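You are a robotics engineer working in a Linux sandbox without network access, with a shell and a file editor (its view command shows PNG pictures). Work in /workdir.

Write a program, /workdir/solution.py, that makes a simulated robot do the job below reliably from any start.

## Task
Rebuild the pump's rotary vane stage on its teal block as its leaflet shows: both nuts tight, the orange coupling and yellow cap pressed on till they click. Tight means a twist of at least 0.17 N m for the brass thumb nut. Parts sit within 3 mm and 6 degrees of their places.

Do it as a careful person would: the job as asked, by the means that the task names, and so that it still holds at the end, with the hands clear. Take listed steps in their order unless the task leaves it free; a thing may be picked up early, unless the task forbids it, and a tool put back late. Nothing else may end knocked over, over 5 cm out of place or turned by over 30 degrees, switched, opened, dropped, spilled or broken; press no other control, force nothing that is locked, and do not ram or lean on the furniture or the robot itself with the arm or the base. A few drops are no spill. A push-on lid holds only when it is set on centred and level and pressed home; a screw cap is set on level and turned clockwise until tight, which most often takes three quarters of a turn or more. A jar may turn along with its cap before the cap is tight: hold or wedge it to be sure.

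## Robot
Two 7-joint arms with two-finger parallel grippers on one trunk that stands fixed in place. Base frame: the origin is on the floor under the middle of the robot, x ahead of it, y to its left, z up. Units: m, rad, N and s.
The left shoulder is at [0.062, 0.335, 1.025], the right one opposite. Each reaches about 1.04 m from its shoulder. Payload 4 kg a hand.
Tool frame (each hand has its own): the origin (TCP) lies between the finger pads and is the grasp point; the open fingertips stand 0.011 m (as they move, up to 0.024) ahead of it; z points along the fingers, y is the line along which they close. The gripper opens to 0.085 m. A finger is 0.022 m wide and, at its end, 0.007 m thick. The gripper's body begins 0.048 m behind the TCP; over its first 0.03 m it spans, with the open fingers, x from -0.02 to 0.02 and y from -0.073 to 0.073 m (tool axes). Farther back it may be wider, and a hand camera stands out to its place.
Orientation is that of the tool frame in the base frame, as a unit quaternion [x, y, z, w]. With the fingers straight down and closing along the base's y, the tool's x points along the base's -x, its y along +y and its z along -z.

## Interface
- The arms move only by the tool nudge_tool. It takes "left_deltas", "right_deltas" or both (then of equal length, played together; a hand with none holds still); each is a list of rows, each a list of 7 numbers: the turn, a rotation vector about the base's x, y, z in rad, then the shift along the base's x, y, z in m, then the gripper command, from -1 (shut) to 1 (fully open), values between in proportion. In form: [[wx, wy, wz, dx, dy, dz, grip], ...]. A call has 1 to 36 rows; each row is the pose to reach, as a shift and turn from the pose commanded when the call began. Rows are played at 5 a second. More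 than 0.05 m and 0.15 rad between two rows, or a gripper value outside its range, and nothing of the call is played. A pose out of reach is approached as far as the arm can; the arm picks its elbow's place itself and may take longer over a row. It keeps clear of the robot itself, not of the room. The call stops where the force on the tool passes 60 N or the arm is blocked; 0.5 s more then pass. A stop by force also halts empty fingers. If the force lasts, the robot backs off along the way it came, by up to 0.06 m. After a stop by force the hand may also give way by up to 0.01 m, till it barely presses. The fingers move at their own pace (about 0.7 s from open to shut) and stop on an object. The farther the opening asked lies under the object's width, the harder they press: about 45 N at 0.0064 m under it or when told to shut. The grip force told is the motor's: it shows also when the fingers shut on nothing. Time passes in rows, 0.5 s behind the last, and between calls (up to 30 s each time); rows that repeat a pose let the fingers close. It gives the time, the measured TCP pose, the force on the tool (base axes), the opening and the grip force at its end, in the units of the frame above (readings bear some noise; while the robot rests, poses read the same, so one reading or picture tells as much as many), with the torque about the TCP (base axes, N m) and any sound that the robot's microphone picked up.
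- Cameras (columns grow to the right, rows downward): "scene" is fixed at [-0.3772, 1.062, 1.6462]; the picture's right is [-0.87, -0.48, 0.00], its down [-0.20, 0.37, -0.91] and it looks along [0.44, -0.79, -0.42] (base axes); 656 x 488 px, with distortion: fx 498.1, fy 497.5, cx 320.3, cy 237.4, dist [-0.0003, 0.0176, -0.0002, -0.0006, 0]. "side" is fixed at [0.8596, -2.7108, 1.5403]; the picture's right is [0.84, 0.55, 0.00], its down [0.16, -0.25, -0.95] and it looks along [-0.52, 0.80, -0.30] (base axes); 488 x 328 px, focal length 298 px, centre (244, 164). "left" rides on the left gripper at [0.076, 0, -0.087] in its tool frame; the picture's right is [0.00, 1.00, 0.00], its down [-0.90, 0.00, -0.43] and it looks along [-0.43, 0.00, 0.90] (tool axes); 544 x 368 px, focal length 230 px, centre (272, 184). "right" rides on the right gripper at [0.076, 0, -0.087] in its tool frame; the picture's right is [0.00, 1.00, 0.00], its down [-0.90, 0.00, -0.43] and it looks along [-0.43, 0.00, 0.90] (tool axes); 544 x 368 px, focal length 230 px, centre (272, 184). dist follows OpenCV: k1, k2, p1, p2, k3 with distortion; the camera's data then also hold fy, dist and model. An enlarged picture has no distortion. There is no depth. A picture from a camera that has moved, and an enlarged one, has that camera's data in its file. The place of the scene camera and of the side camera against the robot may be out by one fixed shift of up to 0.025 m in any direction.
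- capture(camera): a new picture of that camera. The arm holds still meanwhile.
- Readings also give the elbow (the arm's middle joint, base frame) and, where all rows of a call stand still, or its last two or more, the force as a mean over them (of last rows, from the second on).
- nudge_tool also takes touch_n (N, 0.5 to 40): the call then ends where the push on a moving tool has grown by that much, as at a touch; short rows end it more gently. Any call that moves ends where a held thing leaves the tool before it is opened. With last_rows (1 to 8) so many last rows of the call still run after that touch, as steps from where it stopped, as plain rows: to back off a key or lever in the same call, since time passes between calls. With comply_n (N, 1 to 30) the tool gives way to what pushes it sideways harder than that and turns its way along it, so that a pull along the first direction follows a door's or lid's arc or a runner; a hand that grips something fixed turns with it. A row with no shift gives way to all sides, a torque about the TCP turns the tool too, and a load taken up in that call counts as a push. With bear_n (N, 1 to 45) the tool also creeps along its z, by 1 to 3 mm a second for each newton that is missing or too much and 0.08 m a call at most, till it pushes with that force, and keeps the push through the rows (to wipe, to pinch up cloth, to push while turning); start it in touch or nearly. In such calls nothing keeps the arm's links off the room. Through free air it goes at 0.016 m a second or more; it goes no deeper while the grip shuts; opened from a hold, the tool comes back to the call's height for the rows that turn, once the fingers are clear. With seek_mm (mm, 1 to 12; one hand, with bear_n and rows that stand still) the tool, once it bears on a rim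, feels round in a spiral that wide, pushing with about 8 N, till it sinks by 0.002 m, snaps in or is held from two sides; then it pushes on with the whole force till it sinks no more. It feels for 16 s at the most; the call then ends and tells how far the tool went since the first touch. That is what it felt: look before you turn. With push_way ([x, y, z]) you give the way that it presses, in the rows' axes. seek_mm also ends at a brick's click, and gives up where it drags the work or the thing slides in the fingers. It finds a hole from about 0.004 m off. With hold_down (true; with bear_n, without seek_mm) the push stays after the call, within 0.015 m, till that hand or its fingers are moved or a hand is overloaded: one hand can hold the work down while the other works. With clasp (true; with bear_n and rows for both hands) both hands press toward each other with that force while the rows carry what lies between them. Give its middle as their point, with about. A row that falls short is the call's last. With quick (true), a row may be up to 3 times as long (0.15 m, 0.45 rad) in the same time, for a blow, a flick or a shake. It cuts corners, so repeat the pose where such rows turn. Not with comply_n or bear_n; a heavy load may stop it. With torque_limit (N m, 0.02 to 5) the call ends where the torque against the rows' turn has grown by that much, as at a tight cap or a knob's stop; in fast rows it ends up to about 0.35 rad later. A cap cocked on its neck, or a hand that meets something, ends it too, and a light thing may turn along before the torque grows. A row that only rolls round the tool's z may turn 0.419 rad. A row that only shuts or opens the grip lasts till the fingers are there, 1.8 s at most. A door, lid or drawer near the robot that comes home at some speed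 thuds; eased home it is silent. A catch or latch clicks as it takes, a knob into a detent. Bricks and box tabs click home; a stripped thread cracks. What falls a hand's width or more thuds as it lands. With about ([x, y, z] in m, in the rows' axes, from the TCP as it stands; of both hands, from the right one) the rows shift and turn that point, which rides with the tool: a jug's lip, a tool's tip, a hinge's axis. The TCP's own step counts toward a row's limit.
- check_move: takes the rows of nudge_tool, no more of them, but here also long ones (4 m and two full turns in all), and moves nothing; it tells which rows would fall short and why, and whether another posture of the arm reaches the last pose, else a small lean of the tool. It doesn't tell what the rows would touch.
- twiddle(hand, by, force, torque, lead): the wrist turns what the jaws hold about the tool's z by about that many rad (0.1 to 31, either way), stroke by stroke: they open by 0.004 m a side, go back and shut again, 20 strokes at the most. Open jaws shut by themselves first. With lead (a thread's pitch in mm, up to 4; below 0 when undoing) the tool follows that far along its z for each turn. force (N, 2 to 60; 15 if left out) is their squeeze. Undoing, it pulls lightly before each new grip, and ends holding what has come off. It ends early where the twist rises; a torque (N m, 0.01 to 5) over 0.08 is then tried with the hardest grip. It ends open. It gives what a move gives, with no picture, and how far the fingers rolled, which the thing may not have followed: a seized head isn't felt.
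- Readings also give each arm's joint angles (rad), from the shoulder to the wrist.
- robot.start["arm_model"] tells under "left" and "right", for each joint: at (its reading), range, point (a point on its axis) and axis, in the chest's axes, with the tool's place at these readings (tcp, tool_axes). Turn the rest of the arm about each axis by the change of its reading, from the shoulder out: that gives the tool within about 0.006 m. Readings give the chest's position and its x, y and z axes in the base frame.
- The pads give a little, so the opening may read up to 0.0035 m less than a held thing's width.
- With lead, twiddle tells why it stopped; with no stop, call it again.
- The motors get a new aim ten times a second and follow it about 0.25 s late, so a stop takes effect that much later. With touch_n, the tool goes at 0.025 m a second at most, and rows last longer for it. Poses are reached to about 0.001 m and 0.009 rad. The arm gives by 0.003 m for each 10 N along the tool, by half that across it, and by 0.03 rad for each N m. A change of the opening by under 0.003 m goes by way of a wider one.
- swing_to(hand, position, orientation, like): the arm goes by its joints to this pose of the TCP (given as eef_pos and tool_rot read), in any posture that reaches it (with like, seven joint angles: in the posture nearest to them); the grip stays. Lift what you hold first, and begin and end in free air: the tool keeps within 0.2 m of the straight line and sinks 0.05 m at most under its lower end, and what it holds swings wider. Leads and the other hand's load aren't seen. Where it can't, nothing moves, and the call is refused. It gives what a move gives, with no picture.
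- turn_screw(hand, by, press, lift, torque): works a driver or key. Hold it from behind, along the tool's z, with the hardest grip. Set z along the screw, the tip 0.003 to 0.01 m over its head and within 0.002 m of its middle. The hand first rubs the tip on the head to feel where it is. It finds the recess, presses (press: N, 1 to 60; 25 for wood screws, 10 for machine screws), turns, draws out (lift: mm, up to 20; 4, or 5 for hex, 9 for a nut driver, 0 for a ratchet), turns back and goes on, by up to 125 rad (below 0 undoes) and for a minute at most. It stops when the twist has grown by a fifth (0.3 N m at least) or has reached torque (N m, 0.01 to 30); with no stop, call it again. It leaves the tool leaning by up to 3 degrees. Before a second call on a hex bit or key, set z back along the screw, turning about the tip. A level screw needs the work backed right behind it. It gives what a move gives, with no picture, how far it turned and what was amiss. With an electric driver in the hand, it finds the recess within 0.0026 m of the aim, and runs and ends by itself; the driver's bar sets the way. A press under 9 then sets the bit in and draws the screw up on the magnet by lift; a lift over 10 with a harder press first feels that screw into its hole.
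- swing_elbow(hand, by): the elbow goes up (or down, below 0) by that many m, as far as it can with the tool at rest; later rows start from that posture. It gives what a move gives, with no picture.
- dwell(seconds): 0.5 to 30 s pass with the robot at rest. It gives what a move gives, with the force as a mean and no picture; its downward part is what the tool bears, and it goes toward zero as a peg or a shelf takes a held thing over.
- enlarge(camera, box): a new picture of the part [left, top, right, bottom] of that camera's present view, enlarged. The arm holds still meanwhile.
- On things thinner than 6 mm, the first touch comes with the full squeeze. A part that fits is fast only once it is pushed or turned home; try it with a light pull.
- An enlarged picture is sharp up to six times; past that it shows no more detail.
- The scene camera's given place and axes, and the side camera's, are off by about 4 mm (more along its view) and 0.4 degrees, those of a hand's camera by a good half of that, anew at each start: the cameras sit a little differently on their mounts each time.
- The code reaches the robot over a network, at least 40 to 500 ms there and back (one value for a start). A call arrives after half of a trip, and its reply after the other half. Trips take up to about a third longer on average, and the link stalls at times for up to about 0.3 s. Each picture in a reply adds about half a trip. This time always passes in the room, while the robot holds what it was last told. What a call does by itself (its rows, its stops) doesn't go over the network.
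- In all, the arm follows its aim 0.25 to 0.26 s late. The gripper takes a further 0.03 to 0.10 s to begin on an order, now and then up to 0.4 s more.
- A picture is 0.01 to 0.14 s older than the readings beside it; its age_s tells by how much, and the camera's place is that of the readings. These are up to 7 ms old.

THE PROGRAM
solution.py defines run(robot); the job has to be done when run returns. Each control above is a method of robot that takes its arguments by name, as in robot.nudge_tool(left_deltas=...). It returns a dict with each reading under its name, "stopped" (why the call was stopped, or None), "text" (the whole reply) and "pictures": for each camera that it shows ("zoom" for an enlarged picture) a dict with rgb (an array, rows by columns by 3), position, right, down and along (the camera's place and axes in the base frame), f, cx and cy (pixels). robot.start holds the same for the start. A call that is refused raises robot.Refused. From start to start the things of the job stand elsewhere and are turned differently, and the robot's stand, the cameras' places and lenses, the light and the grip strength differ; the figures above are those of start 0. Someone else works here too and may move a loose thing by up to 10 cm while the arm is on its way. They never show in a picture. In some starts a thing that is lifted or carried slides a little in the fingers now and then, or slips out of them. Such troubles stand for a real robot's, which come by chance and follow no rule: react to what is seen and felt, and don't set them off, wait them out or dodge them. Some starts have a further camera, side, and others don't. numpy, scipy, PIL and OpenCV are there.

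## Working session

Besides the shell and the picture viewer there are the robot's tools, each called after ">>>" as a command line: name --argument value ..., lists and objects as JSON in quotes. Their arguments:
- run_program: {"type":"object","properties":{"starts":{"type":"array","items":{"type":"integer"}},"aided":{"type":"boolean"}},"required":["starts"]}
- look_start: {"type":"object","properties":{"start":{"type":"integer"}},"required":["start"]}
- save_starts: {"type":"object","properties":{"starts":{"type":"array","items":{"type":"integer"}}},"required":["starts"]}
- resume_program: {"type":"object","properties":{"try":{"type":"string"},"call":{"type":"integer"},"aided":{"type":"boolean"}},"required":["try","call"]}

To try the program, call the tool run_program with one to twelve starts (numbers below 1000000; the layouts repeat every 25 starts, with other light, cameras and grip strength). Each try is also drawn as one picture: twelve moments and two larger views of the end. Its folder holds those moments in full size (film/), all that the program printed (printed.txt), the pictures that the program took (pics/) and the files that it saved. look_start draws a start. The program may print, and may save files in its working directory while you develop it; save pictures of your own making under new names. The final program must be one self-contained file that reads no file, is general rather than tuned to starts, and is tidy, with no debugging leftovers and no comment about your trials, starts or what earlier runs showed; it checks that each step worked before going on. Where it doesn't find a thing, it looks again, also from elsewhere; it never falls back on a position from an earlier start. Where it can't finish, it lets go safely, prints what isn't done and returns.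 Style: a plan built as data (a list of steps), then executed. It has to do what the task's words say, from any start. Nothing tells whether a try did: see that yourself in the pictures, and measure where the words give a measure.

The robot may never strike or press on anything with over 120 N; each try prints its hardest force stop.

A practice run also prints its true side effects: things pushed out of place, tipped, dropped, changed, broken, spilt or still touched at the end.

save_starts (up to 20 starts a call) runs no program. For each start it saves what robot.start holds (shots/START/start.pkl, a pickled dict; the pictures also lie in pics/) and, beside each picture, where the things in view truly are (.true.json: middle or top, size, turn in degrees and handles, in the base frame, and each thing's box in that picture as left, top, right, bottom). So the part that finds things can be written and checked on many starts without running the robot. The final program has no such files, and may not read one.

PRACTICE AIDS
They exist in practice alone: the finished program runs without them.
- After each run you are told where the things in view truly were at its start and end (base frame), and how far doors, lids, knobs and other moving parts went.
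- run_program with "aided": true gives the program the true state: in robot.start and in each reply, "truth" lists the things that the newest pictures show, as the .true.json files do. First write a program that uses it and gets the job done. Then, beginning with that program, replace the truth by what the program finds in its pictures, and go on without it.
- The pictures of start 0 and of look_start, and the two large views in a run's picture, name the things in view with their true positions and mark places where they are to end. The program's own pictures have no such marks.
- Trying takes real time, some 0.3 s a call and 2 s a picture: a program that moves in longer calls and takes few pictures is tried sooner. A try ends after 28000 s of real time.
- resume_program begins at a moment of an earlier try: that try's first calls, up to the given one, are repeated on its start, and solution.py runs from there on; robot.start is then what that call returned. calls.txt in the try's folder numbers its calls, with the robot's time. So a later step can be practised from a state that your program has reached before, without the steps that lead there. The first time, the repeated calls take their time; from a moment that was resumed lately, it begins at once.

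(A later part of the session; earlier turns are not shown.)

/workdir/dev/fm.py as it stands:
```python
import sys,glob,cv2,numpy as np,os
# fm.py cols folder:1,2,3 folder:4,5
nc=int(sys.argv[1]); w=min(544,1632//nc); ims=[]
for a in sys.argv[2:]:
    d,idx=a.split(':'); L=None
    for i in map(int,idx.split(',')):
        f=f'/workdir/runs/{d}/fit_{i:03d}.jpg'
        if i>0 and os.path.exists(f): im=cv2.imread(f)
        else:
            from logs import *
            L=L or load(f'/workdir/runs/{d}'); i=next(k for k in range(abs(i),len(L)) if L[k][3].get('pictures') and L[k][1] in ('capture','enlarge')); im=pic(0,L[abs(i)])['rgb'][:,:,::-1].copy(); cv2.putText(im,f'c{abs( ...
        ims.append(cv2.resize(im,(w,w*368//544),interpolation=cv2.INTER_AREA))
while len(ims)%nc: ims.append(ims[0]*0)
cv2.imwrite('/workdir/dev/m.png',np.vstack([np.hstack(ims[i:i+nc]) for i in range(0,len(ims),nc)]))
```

```bash
cd /workdir; sed -n '/^\[590 /,/^\[668 /p' runs/030_start9/dev.txt | grep "poppet" | cut -c1-120 | awk '{print}' | head -60; sed -n '/^\[1052 /,/^\[1057 /p' runs/030_start9/dev.txt | cut -c1-150;  sed -n '/^\[1115 /,$p' runs/030_start9/dev.txt | cut -c1-150; sed -n '/^\[248 /,/^\[251 /p;/^\[284 /,/^\[287 /p;/^\[317 /,/^\[325 /p' runs/030_start2/dev.txt | cut -c1-150; python dev/fm.py 3 030_start9:-594,992,1056,1117 030_start2:250,286
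```

```text
[590 t1422]   the poppet DRILL dropped in row 22 of 22 at [511.6  142.76 861.5 ]
[593 t1424]   INSPECT poppet None q=0.16
[596 t1429]   INSPECT poppet None q=0.18
[605 t1445]     judge poppet 0.47 [436.52 166.86 761.43] yaw 180.0 tilt 180.0
[605 t1445]       fit poppet [ 0.03  0.34 -0.59] [-0.73  1.72  0.65] q=0.55 z=760.2
[606 t1445]     judge poppet 0.53 [439.27 162.08 740.26] yaw 0.0 tilt 0.0
[606 t1445]       fit poppet [ 1.19 -0.41  1.67] [ 1.76 -6.1   0.03] q=0.50 z=742.0
[607 t1445]     judge poppet 0.35 [579.93 132.86 771.11] yaw -112.4 tilt 90.0
[607 t1445]       fit poppet [-1.32  0.65  1.52] [ 4.95 -2.49  3.08] q=0.67 z=774.9
[614 t1464]     judge poppet 0.12 [ 610.26 -128.94  746.42] yaw 104.5 tilt 0.0
[615 t1464]     judge poppet 0.49 [438.32 162.56 740.37] yaw 0.0 tilt 0.0
[615 t1464]       fit poppet [-1.14  0.68 -1.19] [1.61 5.67 0.79] q=0.57 z=739.3
[616 t1464]     judge poppet 0.41 [435.54 165.66 761.29] yaw 180.0 tilt 180.0
[616 t1464]       fit poppet [-0.04  0.09 -0.69] [ 0.07 -3.07 -1.16] q=0.53 z=759.9
[621 t1475]     judge poppet 0.06 [ 617.14 -128.13  746.39] yaw 104.5 tilt 0.0
[622 t1475]     judge poppet 0.23 [754.73 -93.07 746.85] yaw 104.5 tilt 0.0
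[622 t1475]       fit poppet [-0.1  -0.41  5.59] [-2.73 -2.32  0.01] q=0.40 z=752.5
[623 t1475]     judge poppet 0.42 [899.9  140.27 740.92] yaw 0.0 tilt 0.0
[623 t1475]       fit poppet [ 1.94  1.22 -3.29] [-7.22 -2.92 -3.97] q=0.49 z=739.1
[624 t1475]     judge poppet 0.41 [900.36 140.77 740.07] yaw 0.0 tilt 0.0
[624 t1475]       fit poppet [ 2.02  1.3  -3.34] [-6.92 -3.3  -3.95] q=0.49 z=738.3
[629 t1486]     judge poppet 0.43 [432.76 162.59 740.36] yaw 0.0 tilt 0.0
[629 t1486]       fit poppet [-0.6  -0.28 -0.63] [-3.86  9.47  2.73] q=0.61 z=742.7
[630 t1486]     judge poppet 0.32 [433.2  165.91 761.4 ] yaw 180.0 tilt 180.0
[630 t1486]       fit poppet [-0.22  0.34  0.19] [-2.22  0.65  0.33] q=0.45 z=760.5
[631 t1486]     judge poppet 0.16 [527.06 106.65 773.71] yaw 0.0 tilt 0.0
[632 t1486]     judge poppet 0.16 [581.99  63.79 792.53] yaw -116.0 tilt 90.0
[637 t1498]     judge poppet 0.00 [ 612.37 -136.03  746.82] yaw 104.5 tilt 0.0
[638 t1498]     judge poppet 0.09 [749.41 -82.66 745.58] yaw 104.5 tilt 0.0
[639 t1498]     judge poppet 0.58 [435.95 167.01 761.16] yaw 180.0 tilt 180.0
[639 t1498]       fit poppet [-0.4  -0.25 -1.2 ] [-3.16 -2.11  0.37] q=0.57 z=759.9
[640 t1498]     judge poppet 0.63 [435.82 166.83 761.02] yaw 180.0 tilt 180.0
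[640 t1498]       fit poppet [0.29 0.15 0.63] [-1.39  2.48 -0.  ] q=0.63 z=761.6
[641 t1498]     judge poppet 0.42 [587.01 161.27 767.49] yaw -134.7 tilt 90.0
[641 t1498]       fit poppet [-0.35 -0.42 -4.56] [ 0.52 -0.    1.43] q=0.45 z=760.5
[642 t1498]     judge poppet 0.23 [535.52 153.67 767.23] yaw 50.2 tilt 90.0
[642 t1498]       fit poppet [0.2  2.13 8.14] [ 2.48 -1.85  0.88] q=0.42 z=776.1
[643 t1498]     judge poppet 0.26 [595.81 120.91 763.84] yaw 0.0 tilt 0.0
[643 t1498]       fit poppet [-0.52  0.49 -0.96] [ 7.31  5.51 -1.83] q=0.22 z=763.1
[648 t1514]     judge poppet 0.51 [436.17 166.66 761.35] yaw 180.0 tilt 180.0
[648 t1514]       fit poppet [-0.01 -0.2   1.06] [-4.13  6.23  0.95] q=0.58 z=762.3
[649 t1514]     judge poppet 0.54 [438.44 167.92 740.65] yaw 0.0 tilt 0.0
[649 t1514]       fit poppet [-1.15  0.01 -5.92] [-3.59 -2.58 -0.73] q=0.63 z=734.9
[650 t1514]     judge poppet 0.17 [620.42  84.96 803.23] yaw 47.8 tilt 90.0
[651 t1514]     judge poppet 0.09 [579.38 139.08 801.55] yaw -104.5 tilt 90.0
[656 t1526]     judge poppet 0.12 [749.76 -88.37 745.92] yaw 104.5 tilt 0.0
[657 t1526]     judge poppet 0.27 [433.45 161.55 740.44] yaw 0.0 tilt 0.0
[657 t1526]       fit poppet [ 0.18  1.38 -2.15] [ 3.56 -1.61 -0.38] q=0.40 z=739.9
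[658 t1526]     judge poppet 0.32 [433.37 164.02 761.56] yaw 180.0 tilt 180.0
[658 t1526]       fit poppet [-0.37 -0.34  1.11] [ 3.6  -8.19 -4.33] q=0.37 z=761.0
[665 t1545]     judge poppet 0.01 [ 610.65 -136.04  746.31] yaw 104.5 tilt 0.0
[666 t1545]     judge poppet 0.15 [752.1  -99.87 746.28] yaw 104.5 tilt 0.0
[667 t1545]     judge poppet 0.14 [566.26  31.89 800.02] yaw 66.6 tilt 90.0
[668 t1545]     judge poppet 0.35 [543.29  77.31 805.81] yaw 177.9 tilt 90.0
[1052 t2220]     judge poppet 0.66 [420.69 159.87 745.03] yaw 51.6 tilt 90.0
[1052 t2220]     judge poppet 0.33 [428.55 166.28 738.98] yaw 0.0 tilt 0.0
[1052 t2220]     judge poppet 0.66 [420.89 159.74 744.98] yaw 52.6 tilt 90.0
[1052 t2220]     judge poppet 0.24 [430.18 170.47 759.51] yaw 180.0 tilt 180.0
[1052 t2220]   EXAMINE poppet [420.71 158.93 748.05] yaw -127.5 tilt 90.3
[1052 t2220]   CHOOSE poppet ('left', 'twist -135 lean 60') 2.0s
[1054 t2231]       fit poppet [-0.35 -0.25  0.  ] [0.   0.   0.91] q=0.68 z=748.0
[1054 t2231]       fit poppet [-0.52 -0.13  0.  ] [0.  0.  0.2] q=0.66 z=748.0
[1055 t2236]       feel 5 True [ 0.67  1.04 -1.13] [ 0.2  0.2 -0.7]
[1056 t2236]       fit poppet [ 0.5  -0.07  0.  ] [0.   0.   0.58] q=0.57 z=748.0
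[1056 t2236]   the poppet does not show where it was
[1061 t2244]     judge poppet 0.35 [430.33 170.49 761.33] yaw 180.0 tilt 180.0
[1061 t2244]       fit poppet [-0.7  -1.32  0.71] [ 6.08 -0.76  0.61] q=0.42 z=761.3
[1062 t2244]     judge poppet 0.38 [430.26 168.77 740.07] yaw 0.0 tilt 0.0
[1062 t2244]       fit poppet [-0.96  0.03 -6.46] [-8.64  4.98  0.64] q=0.40 z=733.7
[1067 t2257]     judge rotor stand 0.98 [ 685.43 -110.93  739.75] yaw 104.5 tilt 0.0
[1068 t2257]     judge cap 0.97 [719.36  64.55 739.75] yaw 0.0 tilt 0.0
[1069 t2257]     judge poppet 0.10 [ 610.07 -128.12  746.41] yaw 104.5 tilt 0.0
[1070 t2257]     judge poppet 0.24 [626.82  98.86 802.8 ] yaw -151.3 tilt 90.0
[1070 t2257]       fit poppet [ 0.44 -0.6   0.62] [ 2.51 -7.93  7.  ] q=0.31 z=807.3
[1071 t2257]     judge poppet 0.41 [434.81 167.67 740.31] yaw 0.0 tilt 0.0
[1071 t2257]       fit poppet [-1.37  0.01 -0.19] [-2.09  3.21  0.82] q=0.50 z=740.4
[1072 t2257]     judge poppet 0.39 [432.08 170.96 761.27] yaw 180.0 tilt 180.0
[1072 t2257]       fit poppet [ 0.04 -0.49  0.97] [-0.78 -0.64 -0.06] q=0.53 z=761.9
[1077 t2270]     judge poppet 0.05 [ 617.3  -129.59  746.4 ] yaw 104.5 tilt 0.0
[1078 t2270]     judge poppet 0.21 [754.69 -93.17 746.83] yaw 104.5 tilt 0.0
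[1078 t2270]       fit poppet [-0.58 -1.03  5.02] [-3.32 -1.67  0.01] q=0.42 z=751.9
[1083 t2280]     judge poppet 0.29 [428.76 170.35 761.25] yaw 180.0 tilt 180.0
[1083 t2280]       fit poppet [-0.06 -0.09 -0.03] [-3.01  2.05  1.15] q=0.43 z=760.2
[1084 t2280]     judge poppet 0.35 [429.06 166.62 740.54] yaw 0.0 tilt 0.0
[1084 t2280]       fit poppet [-0.35  0.95 -3.18] [-3.42  1.36  0.74] q=0.51 z=738.3
[1085 t2280]     judge poppet 0.14 [530.35 111.89 801.79] yaw 180.0 tilt 180.0
[1086 t2280]     judge poppet 0.13 [526.87 107.14 773.66] yaw 0.0 tilt 0.0
[1091 t2291]     judge poppet 0.00 [ 612.65 -135.77  746.8 ] yaw 104.5 tilt 0.0
[1092 t2291]     judge poppet 0.08 [749.31 -82.93 745.68] yaw 104.5 tilt 0.0
[1093 t2291]     judge poppet 0.43 [432.   171.18 761.14] yaw 180.0 tilt 180.0
[1093 t2291]       fit poppet [0.64 0.33 1.67] [-1.2  -2.91 -0.24] q=0.56 z=762.7
[1094 t2291]     judge poppet 0.45 [432.22 171.3  761.42] yaw 180.0 tilt 180.0
[1094 t2291]       fit poppet [-0.17 -0.01  0.27] [ 0.76 -1.43 -0.26] q=0.60 z=761.5
[1095 t2291]     judge poppet 0.47 [541.59 158.69 765.15] yaw 49.5 tilt 90.0
[1095 t2291]       fit poppet [-1.93  0.54 -4.74] [-1.63  1.35 -1.75] q=0.58 z=760.8
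[1096 t2291]     judge poppet 0.42 [675.73  82.92 766.89] yaw -130.9 tilt 90.0
[1096 t2291]       fit poppet [ 0.04 -0.34  0.35] [-4.35  3.2  -2.91] q=0.50 z=765.0
[1097 t2291]     judge poppet 0.43 [435.21 172.46 740.87] yaw 0.0 tilt 0.0
[1097 t2291]       fit poppet [ 0.98 -0.01  2.51] [-3.13 -2.14  0.36] q=0.46 z=743.4
[1102 t2307]     judge poppet 0.53 [433.92 170.27 740.46] yaw 0.0 tilt 0.0
[1102 t2307]       fit poppet [-1.79  0.16 -4.95] [-1.05  4.39  1.27] q=0.56 z=735.8
[1103 t2307]     judge poppet 0.21 [554.89 145.2  765.7 ] yaw 48.5 tilt 90.0
[1103 t2307]       fit poppet [ 0.31  0.23 -1.93] [ 1.79 -1.72  0.01] q=0.44 z=763.3
[1104 t2307]     judge poppet 0.17 [557.54 128.44 801.76] yaw 53.8 tilt 90.0
[1105 t2307]     judge poppet 0.53 [432.02 170.92 761.45] yaw 180.0 tilt 180.0
[1105 t2307]       fit poppet [-0.77  0.33 -3.64] [ 0.07 -1.16 -0.3 ] q=0.62 z=757.5
[1110 t2319]     judge poppet 0.14 [749.82 -88.38 745.92] yaw 104.5 tilt 0.0
[1111 t2319]     judge poppet 0.70 [420.82 158.86 745.78] yaw 53.2 tilt 90.0
[1115 t2330]     judge poppet 0.66 [420.95 159.86 745.06] yaw 52.2 tilt 90.0
[1115 t2330]     judge poppet 0.31 [429.02 166.33 738.51] yaw 0.0 tilt 0.0
[1115 t2330]     judge poppet 0.65 [420.84 159.97 745.02] yaw 51.7 tilt 90.0
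[1115 t2330]     judge poppet 0.23 [430.3  170.56 759.53] yaw 180.0 tilt 180.0
[1115 t2330]   EXAMINE poppet [420.77 158.76 747.83] yaw 51.9 tilt 89.5
[1115 t2330]   CHOOSE poppet None 1.3s
[1115 t2330]   CHOOSE poppet ('left', 'twist 52 lean 38') 0.7s
[1117 t2340]       fit poppet [0.35 0.45 0.  ] [ 0.    0.   -0.62] q=0.46 z=747.8
[1117 t2340]       fit poppet [0.51 0.58 0.  ] [0.   0.   0.63] q=0.52 z=747.8
[1117 t2340]   the poppet does not show where it was
[1117 t2340] Gave up: Trouble('9 tries did not do it')
[1117 t2340] Not done: poppet into OUT; cap pressed on over the poppet
[1118 t2345] END cpu 576.52823296
[1115 t2330]     judge poppet 0.66 [420.95 159.86 745.06] yaw 52.2 tilt 90.0
[1115 t2330]     judge poppet 0.31 [429.02 166.33 738.51] yaw 0.0 tilt 0.0
[1115 t2330]     judge poppet 0.65 [420.84 159.97 745.02] yaw 51.7 tilt 90.0
[1115 t2330]     judge poppet 0.23 [430.3  170.56 759.53] yaw 180.0 tilt 180.0
[1115 t2330]   EXAMINE poppet [420.77 158.76 747.83] yaw 51.9 tilt 89.5
[1115 t2330]   CHOOSE poppet None 1.3s
[1115 t2330]   CHOOSE poppet ('left', 'twist 52 lean 38') 0.7s
[1117 t2340]       fit poppet [0.35 0.45 0.  ] [ 0.    0.   -0.62] q=0.46 z=747.8
[1117 t2340]       fit poppet [0.51 0.58 0.  ] [0.   0.   0.63] q=0.52 z=747.8
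[1117 t2340]   the poppet does not show where it was
[1117 t2340] Gave up: Trouble('9 tries did not do it')
[1117 t2340] Not done: poppet into OUT; cap pressed on over the poppet
[1118 t2345] END cpu 576.52823296
[248 t761]     judge rotor 0.71 [478.19  77.92 759.01] yaw -60.4 tilt 90.0
[248 t761]     judge rotor 0.26 [494.47  66.26 739.76] yaw 119.3 tilt 0.0
[248 t761]     judge rotor 0.71 [478.18  77.84 758.88] yaw -60.4 tilt 90.0
[248 t761]     judge rotor 0.73 [478.44  78.3  759.71] yaw 29.5 tilt 90.0
[248 t761]   EXAMINE rotor [478.29  77.83 759.88] yaw 30.3 tilt 90.4
[248 t761]   SETDOWN rotor [478.29  77.83 759.88] yaw 30.3 tilt 90.4
[248 t761]   CHOOSE rotor ('right', 'twist -79 lean 38') 0.1s
[250 t784]       fit rotor [-0.16  0.05  0.  ] [0.   0.   0.03] q=0.53 z=759.9
[250 t784]       fit rotor [-0.16  0.05  0.  ] [0.   0.   0.03] q=0.53 z=759.9
[250 t784]   the rotor does not show where it was
[255 t791]     judge block 0.81 [560.45 156.5  739.77] yaw -50.4 tilt 0.0
[256 t791]     judge cover 0.96 [506.6  -66.8  740.41] yaw -155.5 tilt 0.0
[257 t791]     judge cap 0.96 [407.44 -40.09 740.41] yaw 0.0 tilt 0.0
[258 t791]     judge thumb nut 0.83 [323.87  77.56 740.41] yaw 0.0 tilt 0.0
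[259 t791]     judge poppet 0.79 [681.94  13.2  747.11] yaw 125.2 tilt 0.0
[260 t791]     judge rotor 0.12 [672.26   5.11 746.39] yaw 144.5 tilt 0.0
[261 t791]     judge rotor 0.33 [492.67  62.55 739.6 ] yaw 132.5 tilt 0.0
[261 t791]       fit rotor [ 0.2  -0.32 -3.17] [ 1.27  0.79 -0.89] q=0.41 z=737.1
[261 t791]       fit rotor [-0.17  0.25 -1.4 ] [ 1.33  0.67 -0.69] q=0.42 z=735.9
[262 t791]     judge rotor 0.58 [478.08  78.04 759.01] yaw 30.2 tilt 90.0
[262 t791]       fit rotor [-0.17 -0.09 -0.19] [ 1.64 -2.49 -0.5 ] q=0.59 z=758.9
[262 t791]       fit rotor [ 0.04 -0.07 -0.32] [-3.54  6.17  0.03] q=0.63 z=758.6
[263 t791]     judge rotor 0.26 [493.41 139.56 798.56] yaw 129.3 tilt 90.0
[263 t791]       fit rotor [ 0.56  0.11 -0.51] [ 1.09 -1.81 -0.97] q=0.43 z=787.9
[263 t791]       fit rotor [ 0.   -0.    0.08] [0.48 0.06 0.13] q=0.43 z=787.9
[264 t791]     judge rotor 0.24 [509.89 203.07 800.74] yaw -70.2 tilt 90.0
[264 t791]       fit rotor [-1.07 -0.9   5.93] [1.78 2.33 1.16] q=0.24 z=790.3
[264 t791]       fit rotor [-0.16  0.3   0.91] [0.12 0.23 0.05] q=0.25 z=791.4
[265 t791]     judge rotor 0.24 [597.75  97.66 780.98] yaw -47.8 tilt 90.0
[265 t791]       fit rotor [ 2.28 -2.41 -2.43] [-0.05 -0.77 -2.62] q=0.37 z=782.0
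[265 t791]       fit rotor [ 2.79 -2.56 -6.97] [ 0.26 -1.02  5.49] q=0.26 z=778.8
[266 t791]     judge thumb nut 0.75 [542.93  33.58 739.74] yaw 0.0 tilt 0.0
[271 t855]     judge strainer 0.85 [530.25 315.34 740.41] yaw 0.0 tilt 0.0
[272 t855]     judge vane 0.75 [720.75  42.87 758.41] yaw 127.5 tilt 0.0
[273 t855]     judge vane 0.00 [724.05  41.56 758.41] yaw 125.8 tilt 0.0
[274 t855]     judge rotor 0.18 [670.86   7.95 746.28] yaw -155.5 tilt 0.0
[275 t855]     judge rotor 0.65 [478.31  78.51 759.55] yaw -60.3 tilt 90.0
[275 t855]       fit rotor [-0.13 -0.24 -1.71] [ 0.63  1.19 -0.16] q=0.70 z=758.5
[275 t855]       fit rotor [-0.06  0.   -0.36] [-0.32  1.58 -0.02] q=0.70 z=758.5
[276 t855]     judge rotor 0.70 [478.27  78.58 759.85] yaw 29.7 tilt 90.0
[280 t896]     judge thumb nut 0.80 [543.02  33.52 740.07] yaw 0.0 tilt 0.0
[280 t896]     judge thumb nut 0.81 [542.98  33.51 739.91] yaw 0.0 tilt 0.0
[280 t896]     judge thumb nut 0.31 [539.81  32.76 751.65] yaw 12.3 tilt 90.0
[280 t896]     judge thumb nut 0.56 [534.    25.41 743.51] yaw 42.0 tilt 47.0
[280 t896]     judge thumb nut 0.44 [540.08  31.31 753.61] yaw 180.0 tilt 180.0
[280 t896]   EXAMINE thumb nut [542.9   33.36 739.77] yaw 0.1 tilt 0.0
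[284 t906]     judge rotor 0.61 [478.05  78.18 757.79] yaw 29.6 tilt 90.0
[284 t906]     judge rotor 0.61 [478.05  78.18 757.79] yaw 29.6 tilt 90.0
[284 t906]     judge rotor 0.32 [502.34  48.8  741.09] yaw 112.1 tilt 0.0
[284 t906]     judge rotor 0.32 [502.34  48.8  741.09] yaw 112.1 tilt 0.0
[284 t906]     judge rotor 0.61 [477.95  78.22 757.72] yaw -60.3 tilt 90.0
[284 t906]     judge rotor 0.61 [477.95  78.22 757.72] yaw -60.3 tilt 90.0
[284 t906]     judge rotor 0.60 [478.06  78.16 757.93] yaw 29.7 tilt 90.0
[284 t906]     judge rotor 0.60 [478.06  78.16 757.93] yaw 29.7 tilt 90.0
[284 t906]   EXAMINE rotor [478.25  77.9  759.48] yaw 29.3 tilt 89.4
[284 t906]   EXAMINE rotor [478.25  77.9  759.48] yaw 29.3 tilt 89.4
[284 t906]   CHOOSE rotor ('right', 'twist 104 lean 45') 0.2s
[284 t906]   CHOOSE rotor ('right', 'twist 104 lean 45') 0.2s
[286 t932]       fit rotor [-0.2   0.12  0.  ] [ 0.    0.   -0.04] q=0.59 z=759.5
[286 t932]       fit rotor [-0.2   0.12  0.  ] [ 0.    0.   -0.04] q=0.59 z=759.5
[286 t932]       fit rotor [-0.2   0.12  0.  ] [ 0.    0.   -0.04] q=0.59 z=759.5
[286 t932]       fit rotor [-0.2   0.12  0.  ] [ 0.    0.   -0.04] q=0.59 z=759.5
[286 t932]   the rotor does not show where it was
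[286 t932]   the rotor does not show where it was
[291 t940]     judge block 0.81 [560.31 156.41 739.77] yaw -50.4 tilt 0.0
< truncated lines 200-757 >
...36]       fit thumb nut [ 0.18 -0.16  0.  ] [0. 0. 0.] q=0.93 z=805.8
[671 t1936]       fit thumb nut [ 0.18 -0.16  0.  ] [0. 0. 0.] q=0.93 z=805.8
[671 t1936]   TAKEN thumb nut 0.0236 [-0.11 -0.42  0.43] yaw 0.2 tilt 0.2
[671 t1936]   TAKEN thumb nut 0.0236 [-0.11 -0.42  0.43] yaw 0.2 tilt 0.2
[672 t1998]     CALL twiddle  ['fingers rolled: 16.057', 'strokes: 6'] [528.46 194.09 833.47] [-0.6 -0.1  0.2]
[672 t1998]     CALL twiddle  ['fingers rolled: 16.057', 'strokes: 6'] [528.46 194.09 833.47] [-0.6 -0.1  0.2]
[675 t2071]     CALL twiddle  ['fingers rolled: 15.708', 'strokes: 6'] [527.96 194.59 830.57] [ 0.9 -0.3  0.3]
[675 t2071]     CALL twiddle  ['fingers rolled: 15.708', 'strokes: 6'] [527.96 194.59 830.57] [ 0.9 -0.3  0.3]
[678 t2112]     CALL twiddle  ['fingers rolled: 5.62', 'strokes: 4', 'stopped: the twist at the wrist rose to the torque asked for'] [528.36 193.79 83
[678 t2112]     CALL twiddle  ['fingers rolled: 5.62', 'strokes: 4', 'stopped: the twist at the wrist rose to the torque asked for'] [528.36 193.79 83
[681 t2115]       fit block [-0.54  0.1   0.  ] [0.   0.   0.27] q=0.85 z=739.8
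[681 t2115]       fit block [-0.54  0.1   0.  ] [0.   0.   0.27] q=0.85 z=739.8
[682 t2115]   INSPECT thumb nut [-0.36  0.33  0.25] yaw -0.0 tilt 0.1 q=0.84
[682 t2115]   INSPECT thumb nut [-0.36  0.33  0.25] yaw -0.0 tilt 0.1 q=0.84
[682 t2115] Done: second nut on and tight
[682 t2115] Done: second nut on and tight
[682 t2115]   CHOOSE coupling ('left', 'twist -4 lean 0') 0.2s
[682 t2115]   CHOOSE coupling ('left', 'twist -4 lean 0') 0.2s
[684 t2122]       fit coupling [ 0.26 -0.18  0.  ] [0. 0. 0.] q=0.94 z=740.4
[684 t2122]       fit coupling [ 0.26 -0.18  0.  ] [0. 0. 0.] q=0.94 z=740.4
[686 t2125]       fit coupling [ 0.14 -0.34  0.  ] [0. 0. 0.] q=0.88 z=740.4
[686 t2125]       fit coupling [ 0.14 -0.34  0.  ] [0. 0. 0.] q=0.88 z=740.4
[688 t2129]       feel 5 True [ 0.91 -0.01  0.28] [ 0.5  0.3 -1. ]
[688 t2129]       feel 5 True [ 0.91 -0.01  0.28] [ 0.5  0.3 -1. ]
[690 t2131]       fit coupling [-0.06  0.04  0.  ] [0. 0. 0.] q=0.81 z=740.4
[690 t2131]       fit coupling [-0.06  0.04  0.  ] [0. 0. 0.] q=0.81 z=740.4
[690 t2131]   TAKEN coupling 0.0256 [-0.79 -0.17  0.28] yaw 0.1 tilt 0.3
[690 t2131]   TAKEN coupling 0.0256 [-0.79 -0.17  0.28] yaw 0.1 tilt 0.3
[691 t2133]       feel 12 True [ 0.37 -0.45 -0.58] [-0.5 -0.5 -0.5]
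[691 t2133]       feel 12 True [ 0.37 -0.45 -0.58] [-0.5 -0.5 -0.5]
[693 t2137]     HOLD True [-0.21  0.09  0.16] [-0.02 -0.25  0.  ] q=0.79 0.0256
[693 t2137]     HOLD True [-0.21  0.09  0.16] [-0.02 -0.25  0.  ] q=0.79 0.0256
[694 t2137]       fit block [-0.37 -0.14  0.  ] [ 0.    0.   -0.22] q=0.91 z=739.8
[694 t2137]       fit block [-0.37 -0.14  0.  ] [ 0.    0.   -0.22] q=0.91 z=739.8
[696 t2140]       fit block [-0.08  0.07  0.  ] [0.   0.   0.05] q=0.94 z=739.8
[696 t2140]       fit block [-0.08  0.07  0.  ] [0.   0.   0.05] q=0.94 z=739.8
[699 t2143]     HOLD True [-0.07  0.05  0.08] [ 0.04 -0.14  0.  ] q=0.81 0.0256
[699 t2143]     HOLD True [-0.07  0.05  0.08] [ 0.04 -0.14  0.  ] q=0.81 0.0256
[701 t2148]       feel 5 False [-0.54  0.21  1.63] [ 0.4  0.6 -1.6]
[701 t2148]       feel 5 False [-0.54  0.21  1.63] [ 0.4  0.6 -1.6]
[702 t2150]     CALL nudge_tool 13 ['heard: snap'] [561.73 158.28 840.39] [-4.1  1.8  9.2]
[702 t2150]     CALL nudge_tool 13 ['heard: snap'] [561.73 158.28 840.39] [-4.1  1.8  9.2]
[705 t2154]       fit block [0.06 0.01 0.  ] [0.   0.   0.04] q=0.91 z=739.8
[705 t2154]       fit block [0.06 0.01 0.  ] [0.   0.   0.04] q=0.91 z=739.8
[706 t2154]   INSPECT coupling [-0.02 -0.4  -0.6 ] yaw 0.0 tilt 0.3 q=0.92
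[706 t2154]   INSPECT coupling [-0.02 -0.4  -0.6 ] yaw 0.0 tilt 0.3 q=0.92
[706 t2154] Done: coupling pressed on the shaft
[706 t2154] Done: coupling pressed on the shaft
[706 t2154]   CHOOSE strainer ('left', 'twist 2 lean 0') 0.2s
[706 t2154]   CHOOSE strainer ('left', 'twist 2 lean 0') 0.2s
[708 t2158]       fit strainer [ 0.63 -0.14  0.  ] [0. 0. 0.] q=0.94 z=740.4
[708 t2158]       fit strainer [ 0.63 -0.14  0.  ] [0. 0. 0.] q=0.94 z=740.4
[710 t2161]       fit strainer [0. 0. 0.] [0. 0. 0.] q=0.00 z=740.4
[710 t2161]       fit strainer [0. 0. 0.] [0. 0. 0.] q=0.00 z=740.4
[710 t2161]   the strainer does not show where it was
[710 t2161]   the strainer does not show where it was
[715 t2166]     judge block 0.54 [559.43 156.62 739.77] yaw -50.4 tilt 0.0
[715 t2166]     judge block 0.54 [559.43 156.62 739.77] yaw -50.4 tilt 0.0
[716 t2166]     judge block 0.53 [559.54 156.65 739.77] yaw -50.3 tilt 0.0
[716 t2166]     judge block 0.53 [559.54 156.65 739.77] yaw -50.3 tilt 0.0
[717 t2166]     judge rotor stand 0.00 [679.61 361.03 739.77] yaw 42.3 tilt 0.0
[717 t2166]     judge rotor stand 0.00 [679.61 361.03 739.77] yaw 42.3 tilt 0.0
[718 t2166]     judge cap 0.99 [406.73 -40.18 740.41] yaw 0.0 tilt 0.0
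[718 t2166]     judge cap 0.99 [406.73 -40.18 740.41] yaw 0.0 tilt 0.0
[719 t2166]     judge poppet 0.78 [681.04  13.99 747.11] yaw 125.2 tilt 0.0
[719 t2166]     judge poppet 0.78 [681.04  13.99 747.11] yaw 125.2 tilt 0.0
[720 t2166]     judge strainer 0.84 [614.93 314.88 738.75] yaw 0.0 tilt 0.0
[720 t2166]     judge strainer 0.84 [614.93 314.88 738.75] yaw 0.0 tilt 0.0
[724 t2189]     judge strainer 0.93 [614.76 314.42 739.91] yaw 0.0 tilt 0.0
[724 t2189]     judge strainer 0.93 [614.76 314.42 739.91] yaw 0.0 tilt 0.0
[724 t2189]     judge strainer 0.93 [614.74 314.43 739.87] yaw 0.0 tilt 0.0
[724 t2189]     judge strainer 0.93 [614.74 314.43 739.87] yaw 0.0 tilt 0.0
[724 t2189]     judge strainer 0.25 [603.93 314.36 747.7 ] yaw 1.4 tilt 76.0
[724 t2189]     judge strainer 0.25 [603.93 314.36 747.7 ] yaw 1.4 tilt 76.0
[724 t2189]     judge strainer 0.42 [607.97 314.63 764.99] yaw 180.0 tilt 180.0
[724 t2189]     judge strainer 0.42 [607.97 314.63 764.99] yaw 180.0 tilt 180.0
[724 t2189]   EXAMINE strainer [614.95 314.42 739.77] yaw -0.4 tilt 0.0
[724 t2189]   EXAMINE strainer [614.95 314.42 739.77] yaw -0.4 tilt 0.0
[724 t2189]   CHOOSE strainer ('left', 'twist 1 lean 8') 0.2s
[724 t2189]   CHOOSE strainer ('left', 'twist 1 lean 8') 0.2s
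[726 t2196]       fit strainer [-0.02 -0.03  0.  ] [0. 0. 0.] q=0.87 z=739.8
[726 t2196]       fit strainer [-0.02 -0.03  0.  ] [0. 0. 0.] q=0.87 z=739.8
[728 t2199]       fit strainer [ 0.17 -0.19  0.  ] [0. 0. 0.] q=0.89 z=739.8
[728 t2199]       fit strainer [ 0.17 -0.19  0.  ] [0. 0. 0.] q=0.89 z=739.8
[730 t2202]       feel 5 True [-0.54  0.01 -0.65] [ 1.  -0.5  0.8]
[730 t2202]       feel 5 True [-0.54  0.01 -0.65] [ 1.  -0.5  0.8]
[732 t2204]       fit strainer [-0.03 -0.74  0.  ] [0. 0. 0.] q=0.83 z=739.8
[732 t2204]       fit strainer [-0.03 -0.74  0.  ] [0. 0. 0.] q=0.83 z=739.8
[732 t2204]   TAKEN strainer 0.0282 [-0.29 -0.34 -0.6 ] yaw -0.0 tilt 0.3
[732 t2204]   TAKEN strainer 0.0282 [-0.29 -0.34 -0.6 ] yaw -0.0 tilt 0.3
[733 t2206]       feel 12 True [ 0.74 -1.61  0.19] [ 0.  -0.6 -0.1]
[733 t2206]       feel 12 True [ 0.74 -1.61  0.19] [ 0.  -0.6 -0.1]
[735 t2210]     HOLD True [-0.07  0.01  0.02] [-0.   -0.15 -0.  ] q=0.84 0.0282
[735 t2210]     HOLD True [-0.07  0.01  0.02] [-0.   -0.15 -0.  ] q=0.84 0.0282
[736 t2210]       fit block [ 0.29 -0.1   0.  ] [ 0.    0.   -0.04] q=0.83 z=739.8
[736 t2210]       fit block [ 0.29 -0.1   0.  ] [ 0.    0.   -0.04] q=0.83 z=739.8
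[738 t2214]       fit block [ 0.27 -0.54  0.  ] [0.   0.   0.17] q=0.86 z=739.8
[738 t2214]       fit block [ 0.27 -0.54  0.  ] [0.   0.   0.17] q=0.86 z=739.8
[741 t2218]     HOLD True [ 0.   -0.   -0.01] [-0.02 -0.09 -0.  ] q=0.82 0.0282
[741 t2218]     HOLD True [ 0.   -0.   -0.01] [-0.02 -0.09 -0.  ] q=0.82 0.0282
[743 t2222]       feel 5 True [0.14 0.4  0.99] [-0.2 -0.2  2.9]
[743 t2222]       feel 5 True [0.14 0.4  0.99] [-0.2 -0.2  2.9]
[746 t2226]       fit block [-0.19  0.23  0.  ] [ 0.    0.   -0.04] q=0.87 z=739.8
[746 t2226]       fit block [-0.19  0.23  0.  ] [ 0.    0.   -0.04] q=0.87 z=739.8
[747 t2226]   INSPECT strainer [-0.18  0.29  1.54] yaw 0.0 tilt 0.4 q=0.92
[747 t2226]   INSPECT strainer [-0.18  0.29  1.54] yaw 0.0 tilt 0.4 q=0.92
[747 t2226] Done: strainer into IN
[747 t2226] Done: strainer into IN
[747 t2226]   CHOOSE poppet ('left', 'twist 2 lean 0') 0.6s
[747 t2226]   CHOOSE poppet ('left', 'twist 2 lean 0') 0.6s
[749 t2233]       fit poppet [ 0.24 -0.54  0.  ] [0. 0. 0.] q=0.98 z=747.1
[749 t2233]       fit poppet [ 0.24 -0.54  0.  ] [0. 0. 0.] q=0.98 z=747.1
[751 t2235]       fit poppet [-0.05 -0.16  0.  ] [0. 0. 0.] q=0.87 z=747.1
[751 t2235]       fit poppet [-0.05 -0.16  0.  ] [0. 0. 0.] q=0.87 z=747.1
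[753 t2239]       feel 5 True [ 0.88 -0.31  0.6 ] [ 0.2 -0.4 -0.1]
[753 t2239]       feel 5 True [ 0.88 -0.31  0.6 ] [ 0.2 -0.4 -0.1]
[755 t2241]       fit poppet [-0.39 -0.21  0.  ] [0. 0. 0.] q=0.43 z=747.1
[755 t2241]       fit poppet [-0.39 -0.21  0.  ] [0. 0. 0.] q=0.43 z=747.1
[755 t2241]   TAKEN poppet 0.0147 [ 0.61  0.88 -0.59] yaw 0.2 tilt 0.2
[755 t2241]   TAKEN poppet 0.0147 [ 0.61  0.88 -0.59] yaw 0.2 tilt 0.2
[756 t2243]       feel 12 True [-0.31  0.02  0.29] [ 1.6 -0.3  0.2]
[756 t2243]       feel 12 True [-0.31  0.02  0.29] [ 1.6 -0.3  0.2]
[757 t2245]   the poppet DRILL dropped in row 2 of 11 at [679.64  13.56 844.76]
[757 t2245]   the poppet DRILL dropped in row 2 of 11 at [679.64  13.56 844.76]
[762 t2250]     judge rotor stand 0.92 [740.7   57.15 740.41] yaw 125.9 tilt 0.0
[762 t2250]     judge rotor stand 0.92 [740.7   57.15 740.41] yaw 125.9 tilt 0.0
[763 t2250]     judge cap 0.99 [406.3  -40.79 740.41] yaw 0.0 tilt 0.0
[763 t2250]     judge cap 0.99 [406.3  -40.79 740.41] yaw 0.0 tilt 0.0
[764 t2250]     judge poppet 0.96 [680.3   13.93 746.49] yaw 125.9 tilt 0.0
[764 t2250]     judge poppet 0.96 [680.3   13.93 746.49] yaw 125.9 tilt 0.0
[768 t2264]     judge poppet 0.98 [680.08  13.46 746.06] yaw 125.9 tilt 0.0
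[768 t2264]     judge poppet 0.98 [680.08  13.46 746.06] yaw 125.9 tilt 0.0
[768 t2264]     judge poppet 0.98 [680.09  13.48 746.09] yaw 0.0 tilt 0.0
[768 t2264]     judge poppet 0.98 [680.09  13.48 746.09] yaw 0.0 tilt 0.0
[768 t2264]     judge poppet 0.35 [690.24  10.06 753.92] yaw 163.1 tilt 90.0
[768 t2264]     judge poppet 0.35 [690.24  10.06 753.92] yaw 163.1 tilt 90.0
[768 t2264]     judge poppet 0.36 [676.77  16.35 767.32] yaw 180.0 tilt 180.0
[768 t2264]     judge poppet 0.36 [676.77  16.35 767.32] yaw 180.0 tilt 180.0
[768 t2264]   EXAMINE poppet [680.05  13.63 746.43] yaw -0.2 tilt 0.0
[768 t2264]   EXAMINE poppet [680.05  13.63 746.43] yaw -0.2 tilt 0.0
[768 t2264]   CHOOSE poppet ('left', 'twist -67 lean 8') 1.2s
[768 t2264]   CHOOSE poppet ('left', 'twist -67 lean 8') 1.2s
[770 t2270]       fit poppet [0.19 0.3  0.  ] [0. 0. 0.] q=0.98 z=746.4
[770 t2270]       fit poppet [0.19 0.3  0.  ] [0. 0. 0.] q=0.98 z=746.4
[772 t2273]       fit poppet [-0.38 -0.2   0.  ] [0. 0. 0.] q=0.84 z=746.4
[772 t2273]       fit poppet [-0.38 -0.2   0.  ] [0. 0. 0.] q=0.84 z=746.4
[774 t2276]       feel 5 True [0.15 0.51 0.59] [-0.5  0.1  0.3]
[774 t2276]       feel 5 True [0.15 0.51 0.59] [-0.5  0.1  0.3]
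[776 t2278]       fit poppet [-0.23  0.    0.  ] [0. 0. 0.] q=0.45 z=746.4
[776 t2278]       fit poppet [-0.23  0.    0.  ] [0. 0. 0.] q=0.45 z=746.4
[776 t2278]   TAKEN poppet 0.015 [-0.43 -0.42 -0.65] yaw -0.2 tilt 0.2
[776 t2278]   TAKEN poppet 0.015 [-0.43 -0.42 -0.65] yaw -0.2 tilt 0.2
[777 t2280]       feel 12 True [-0.21 -1.01  1.86] [-0.6  0.3  0.8]
[777 t2280]       feel 12 True [-0.21 -1.01  1.86] [-0.6  0.3  0.8]
[779 t2285]     HOLD True [-0.32 -0.06  0.02] [-0.02  0.26  0.  ] q=0.75 0.015
[779 t2285]     HOLD True [-0.32 -0.06  0.02] [-0.02  0.26  0.  ] q=0.75 0.015
[780 t2285]       fit block [-0.21  0.31  0.  ] [ 0.   0.  -0.2] q=0.95 z=739.8
[780 t2285]       fit block [-0.21  0.31  0.  ] [ 0.   0.  -0.2] q=0.95 z=739.8
[782 t2289]       fit block [ 0.12 -0.13  0.  ] [ 0.    0.   -0.08] q=0.94 z=739.8
[782 t2289]       fit block [ 0.12 -0.13  0.  ] [ 0.    0.   -0.08] q=0.94 z=739.8
[785 t2292]     HOLD True [-0.04 -0.    0.09] [ 0.01  0.13 -0.  ] q=0.76 0.015
[785 t2292]     HOLD True [-0.04 -0.    0.09] [ 0.01  0.13 -0.  ] q=0.76 0.015
[787 t2296]       feel 5 True [ 0.33 -0.48  0.63] [-0.4  0.6 -0.3]
[787 t2296]       feel 5 True [ 0.33 -0.48  0.63] [-0.4  0.6 -0.3]
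[790 t2300]       fit block [-0.39 -0.05  0.  ] [ 0.    0.   -0.01] q=0.94 z=739.8
[790 t2300]       fit block [-0.39 -0.05  0.  ] [ 0.    0.   -0.01] q=0.94 z=739.8
[791 t2300]   INSPECT poppet [ 0.17  0.08 -0.93] yaw 0.0 tilt 0.1 q=0.86
[791 t2300]   INSPECT poppet [ 0.17  0.08 -0.93] yaw 0.0 tilt 0.1 q=0.86
[791 t2300] Done: poppet into OUT
[791 t2300] Done: poppet into OUT
[791 t2300]   CHOOSE cap ('left', 'twist 17 lean 0') 0.6s
[791 t2300]   CHOOSE cap ('left', 'twist 17 lean 0') 0.6s
[793 t2306]       fit cap [0.19 0.15 0.  ] [0. 0. 0.] q=1.00 z=740.4
[793 t2306]       fit cap [0.19 0.15 0.  ] [0. 0. 0.] q=1.00 z=740.4
[795 t2308]       fit cap [-0.2  -0.44  0.  ] [0. 0. 0.] q=0.88 z=740.4
[795 t2308]       fit cap [-0.2  -0.44  0.  ] [0. 0. 0.] q=0.88 z=740.4
[797 t2312]       feel 5 True [-0.65 -0.24  0.69] [-1.2 -0.2  0.2]
[797 t2312]       feel 5 True [-0.65 -0.24  0.69] [-1.2 -0.2  0.2]
[799 t2313]       fit cap [-0.68 -0.48  0.  ] [0. 0. 0.] q=0.81 z=740.4
[799 t2313]       fit cap [-0.68 -0.48  0.  ] [0. 0. 0.] q=0.81 z=740.4
[799 t2313]   TAKEN cap 0.0298 [ 0.39 -0.63 -0.18] yaw 0.0 tilt 0.2
[799 t2313]   TAKEN cap 0.0298 [ 0.39 -0.63 -0.18] yaw 0.0 tilt 0.2
[800 t2316]       feel 12 True [-1.14  0.4   0.28] [-0.1  0.3 -0.7]
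[800 t2316]       feel 12 True [-1.14  0.4   0.28] [-0.1  0.3 -0.7]
[802 t2320]     HOLD True [ 0.   -0.09  0.3 ] [ 0.15  0.31 -0.  ] q=0.90 0.0298
[802 t2320]     HOLD True [ 0.   -0.09  0.3 ] [ 0.15  0.31 -0.  ] q=0.90 0.0298
[803 t2320]       fit block [0. 0. 0.] [0.   0.   0.12] q=0.90 z=739.8
[803 t2320]       fit block [0. 0. 0.] [0.   0.   0.12] q=0.90 z=739.8
[805 t2325]       fit block [0.21 0.19 0.  ] [0.   0.   0.02] q=0.86 z=739.8
[805 t2325]       fit block [0.21 0.19 0.  ] [0.   0.   0.02] q=0.86 z=739.8
[808 t2328]     HOLD True [-0.03 -0.01  0.05] [ 0.05  0.05 -0.  ] q=0.91 0.0298
[808 t2328]     HOLD True [-0.03 -0.01  0.05] [ 0.05  0.05 -0.  ] q=0.91 0.0298
[810 t2333]       feel 5 True [ 0.42 -0.39  1.8 ] [-0.7  0.4  2.3]
[810 t2333]       feel 5 True [ 0.42 -0.39  1.8 ] [-0.7  0.4  2.3]
[811 t2336]     CALL nudge_tool 13 ['heard: snap'] [616.52  87.62 798.61] [-4.2  1.4 13.3]
[811 t2336]     CALL nudge_tool 13 ['heard: snap'] [616.52  87.62 798.61] [-4.2  1.4 13.3]
[814 t2340]       fit block [-0.3  -0.15  0.  ] [0.   0.   0.24] q=0.91 z=739.8
[814 t2340]       fit block [-0.3  -0.15  0.  ] [0.   0.   0.24] q=0.91 z=739.8
[815 t2340]   INSPECT cap [ 0.1  -0.11  0.31] yaw -0.0 tilt 0.3 q=0.94
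[815 t2340]   INSPECT cap [ 0.1  -0.11  0.31] yaw -0.0 tilt 0.3 q=0.94
[815 t2340] Done: cap pressed on over the poppet
[815 t2340] Done: cap pressed on over the poppet
[816 t2347] END cpu 801.999627074
[816 t2347] END cpu 801.999627074
```

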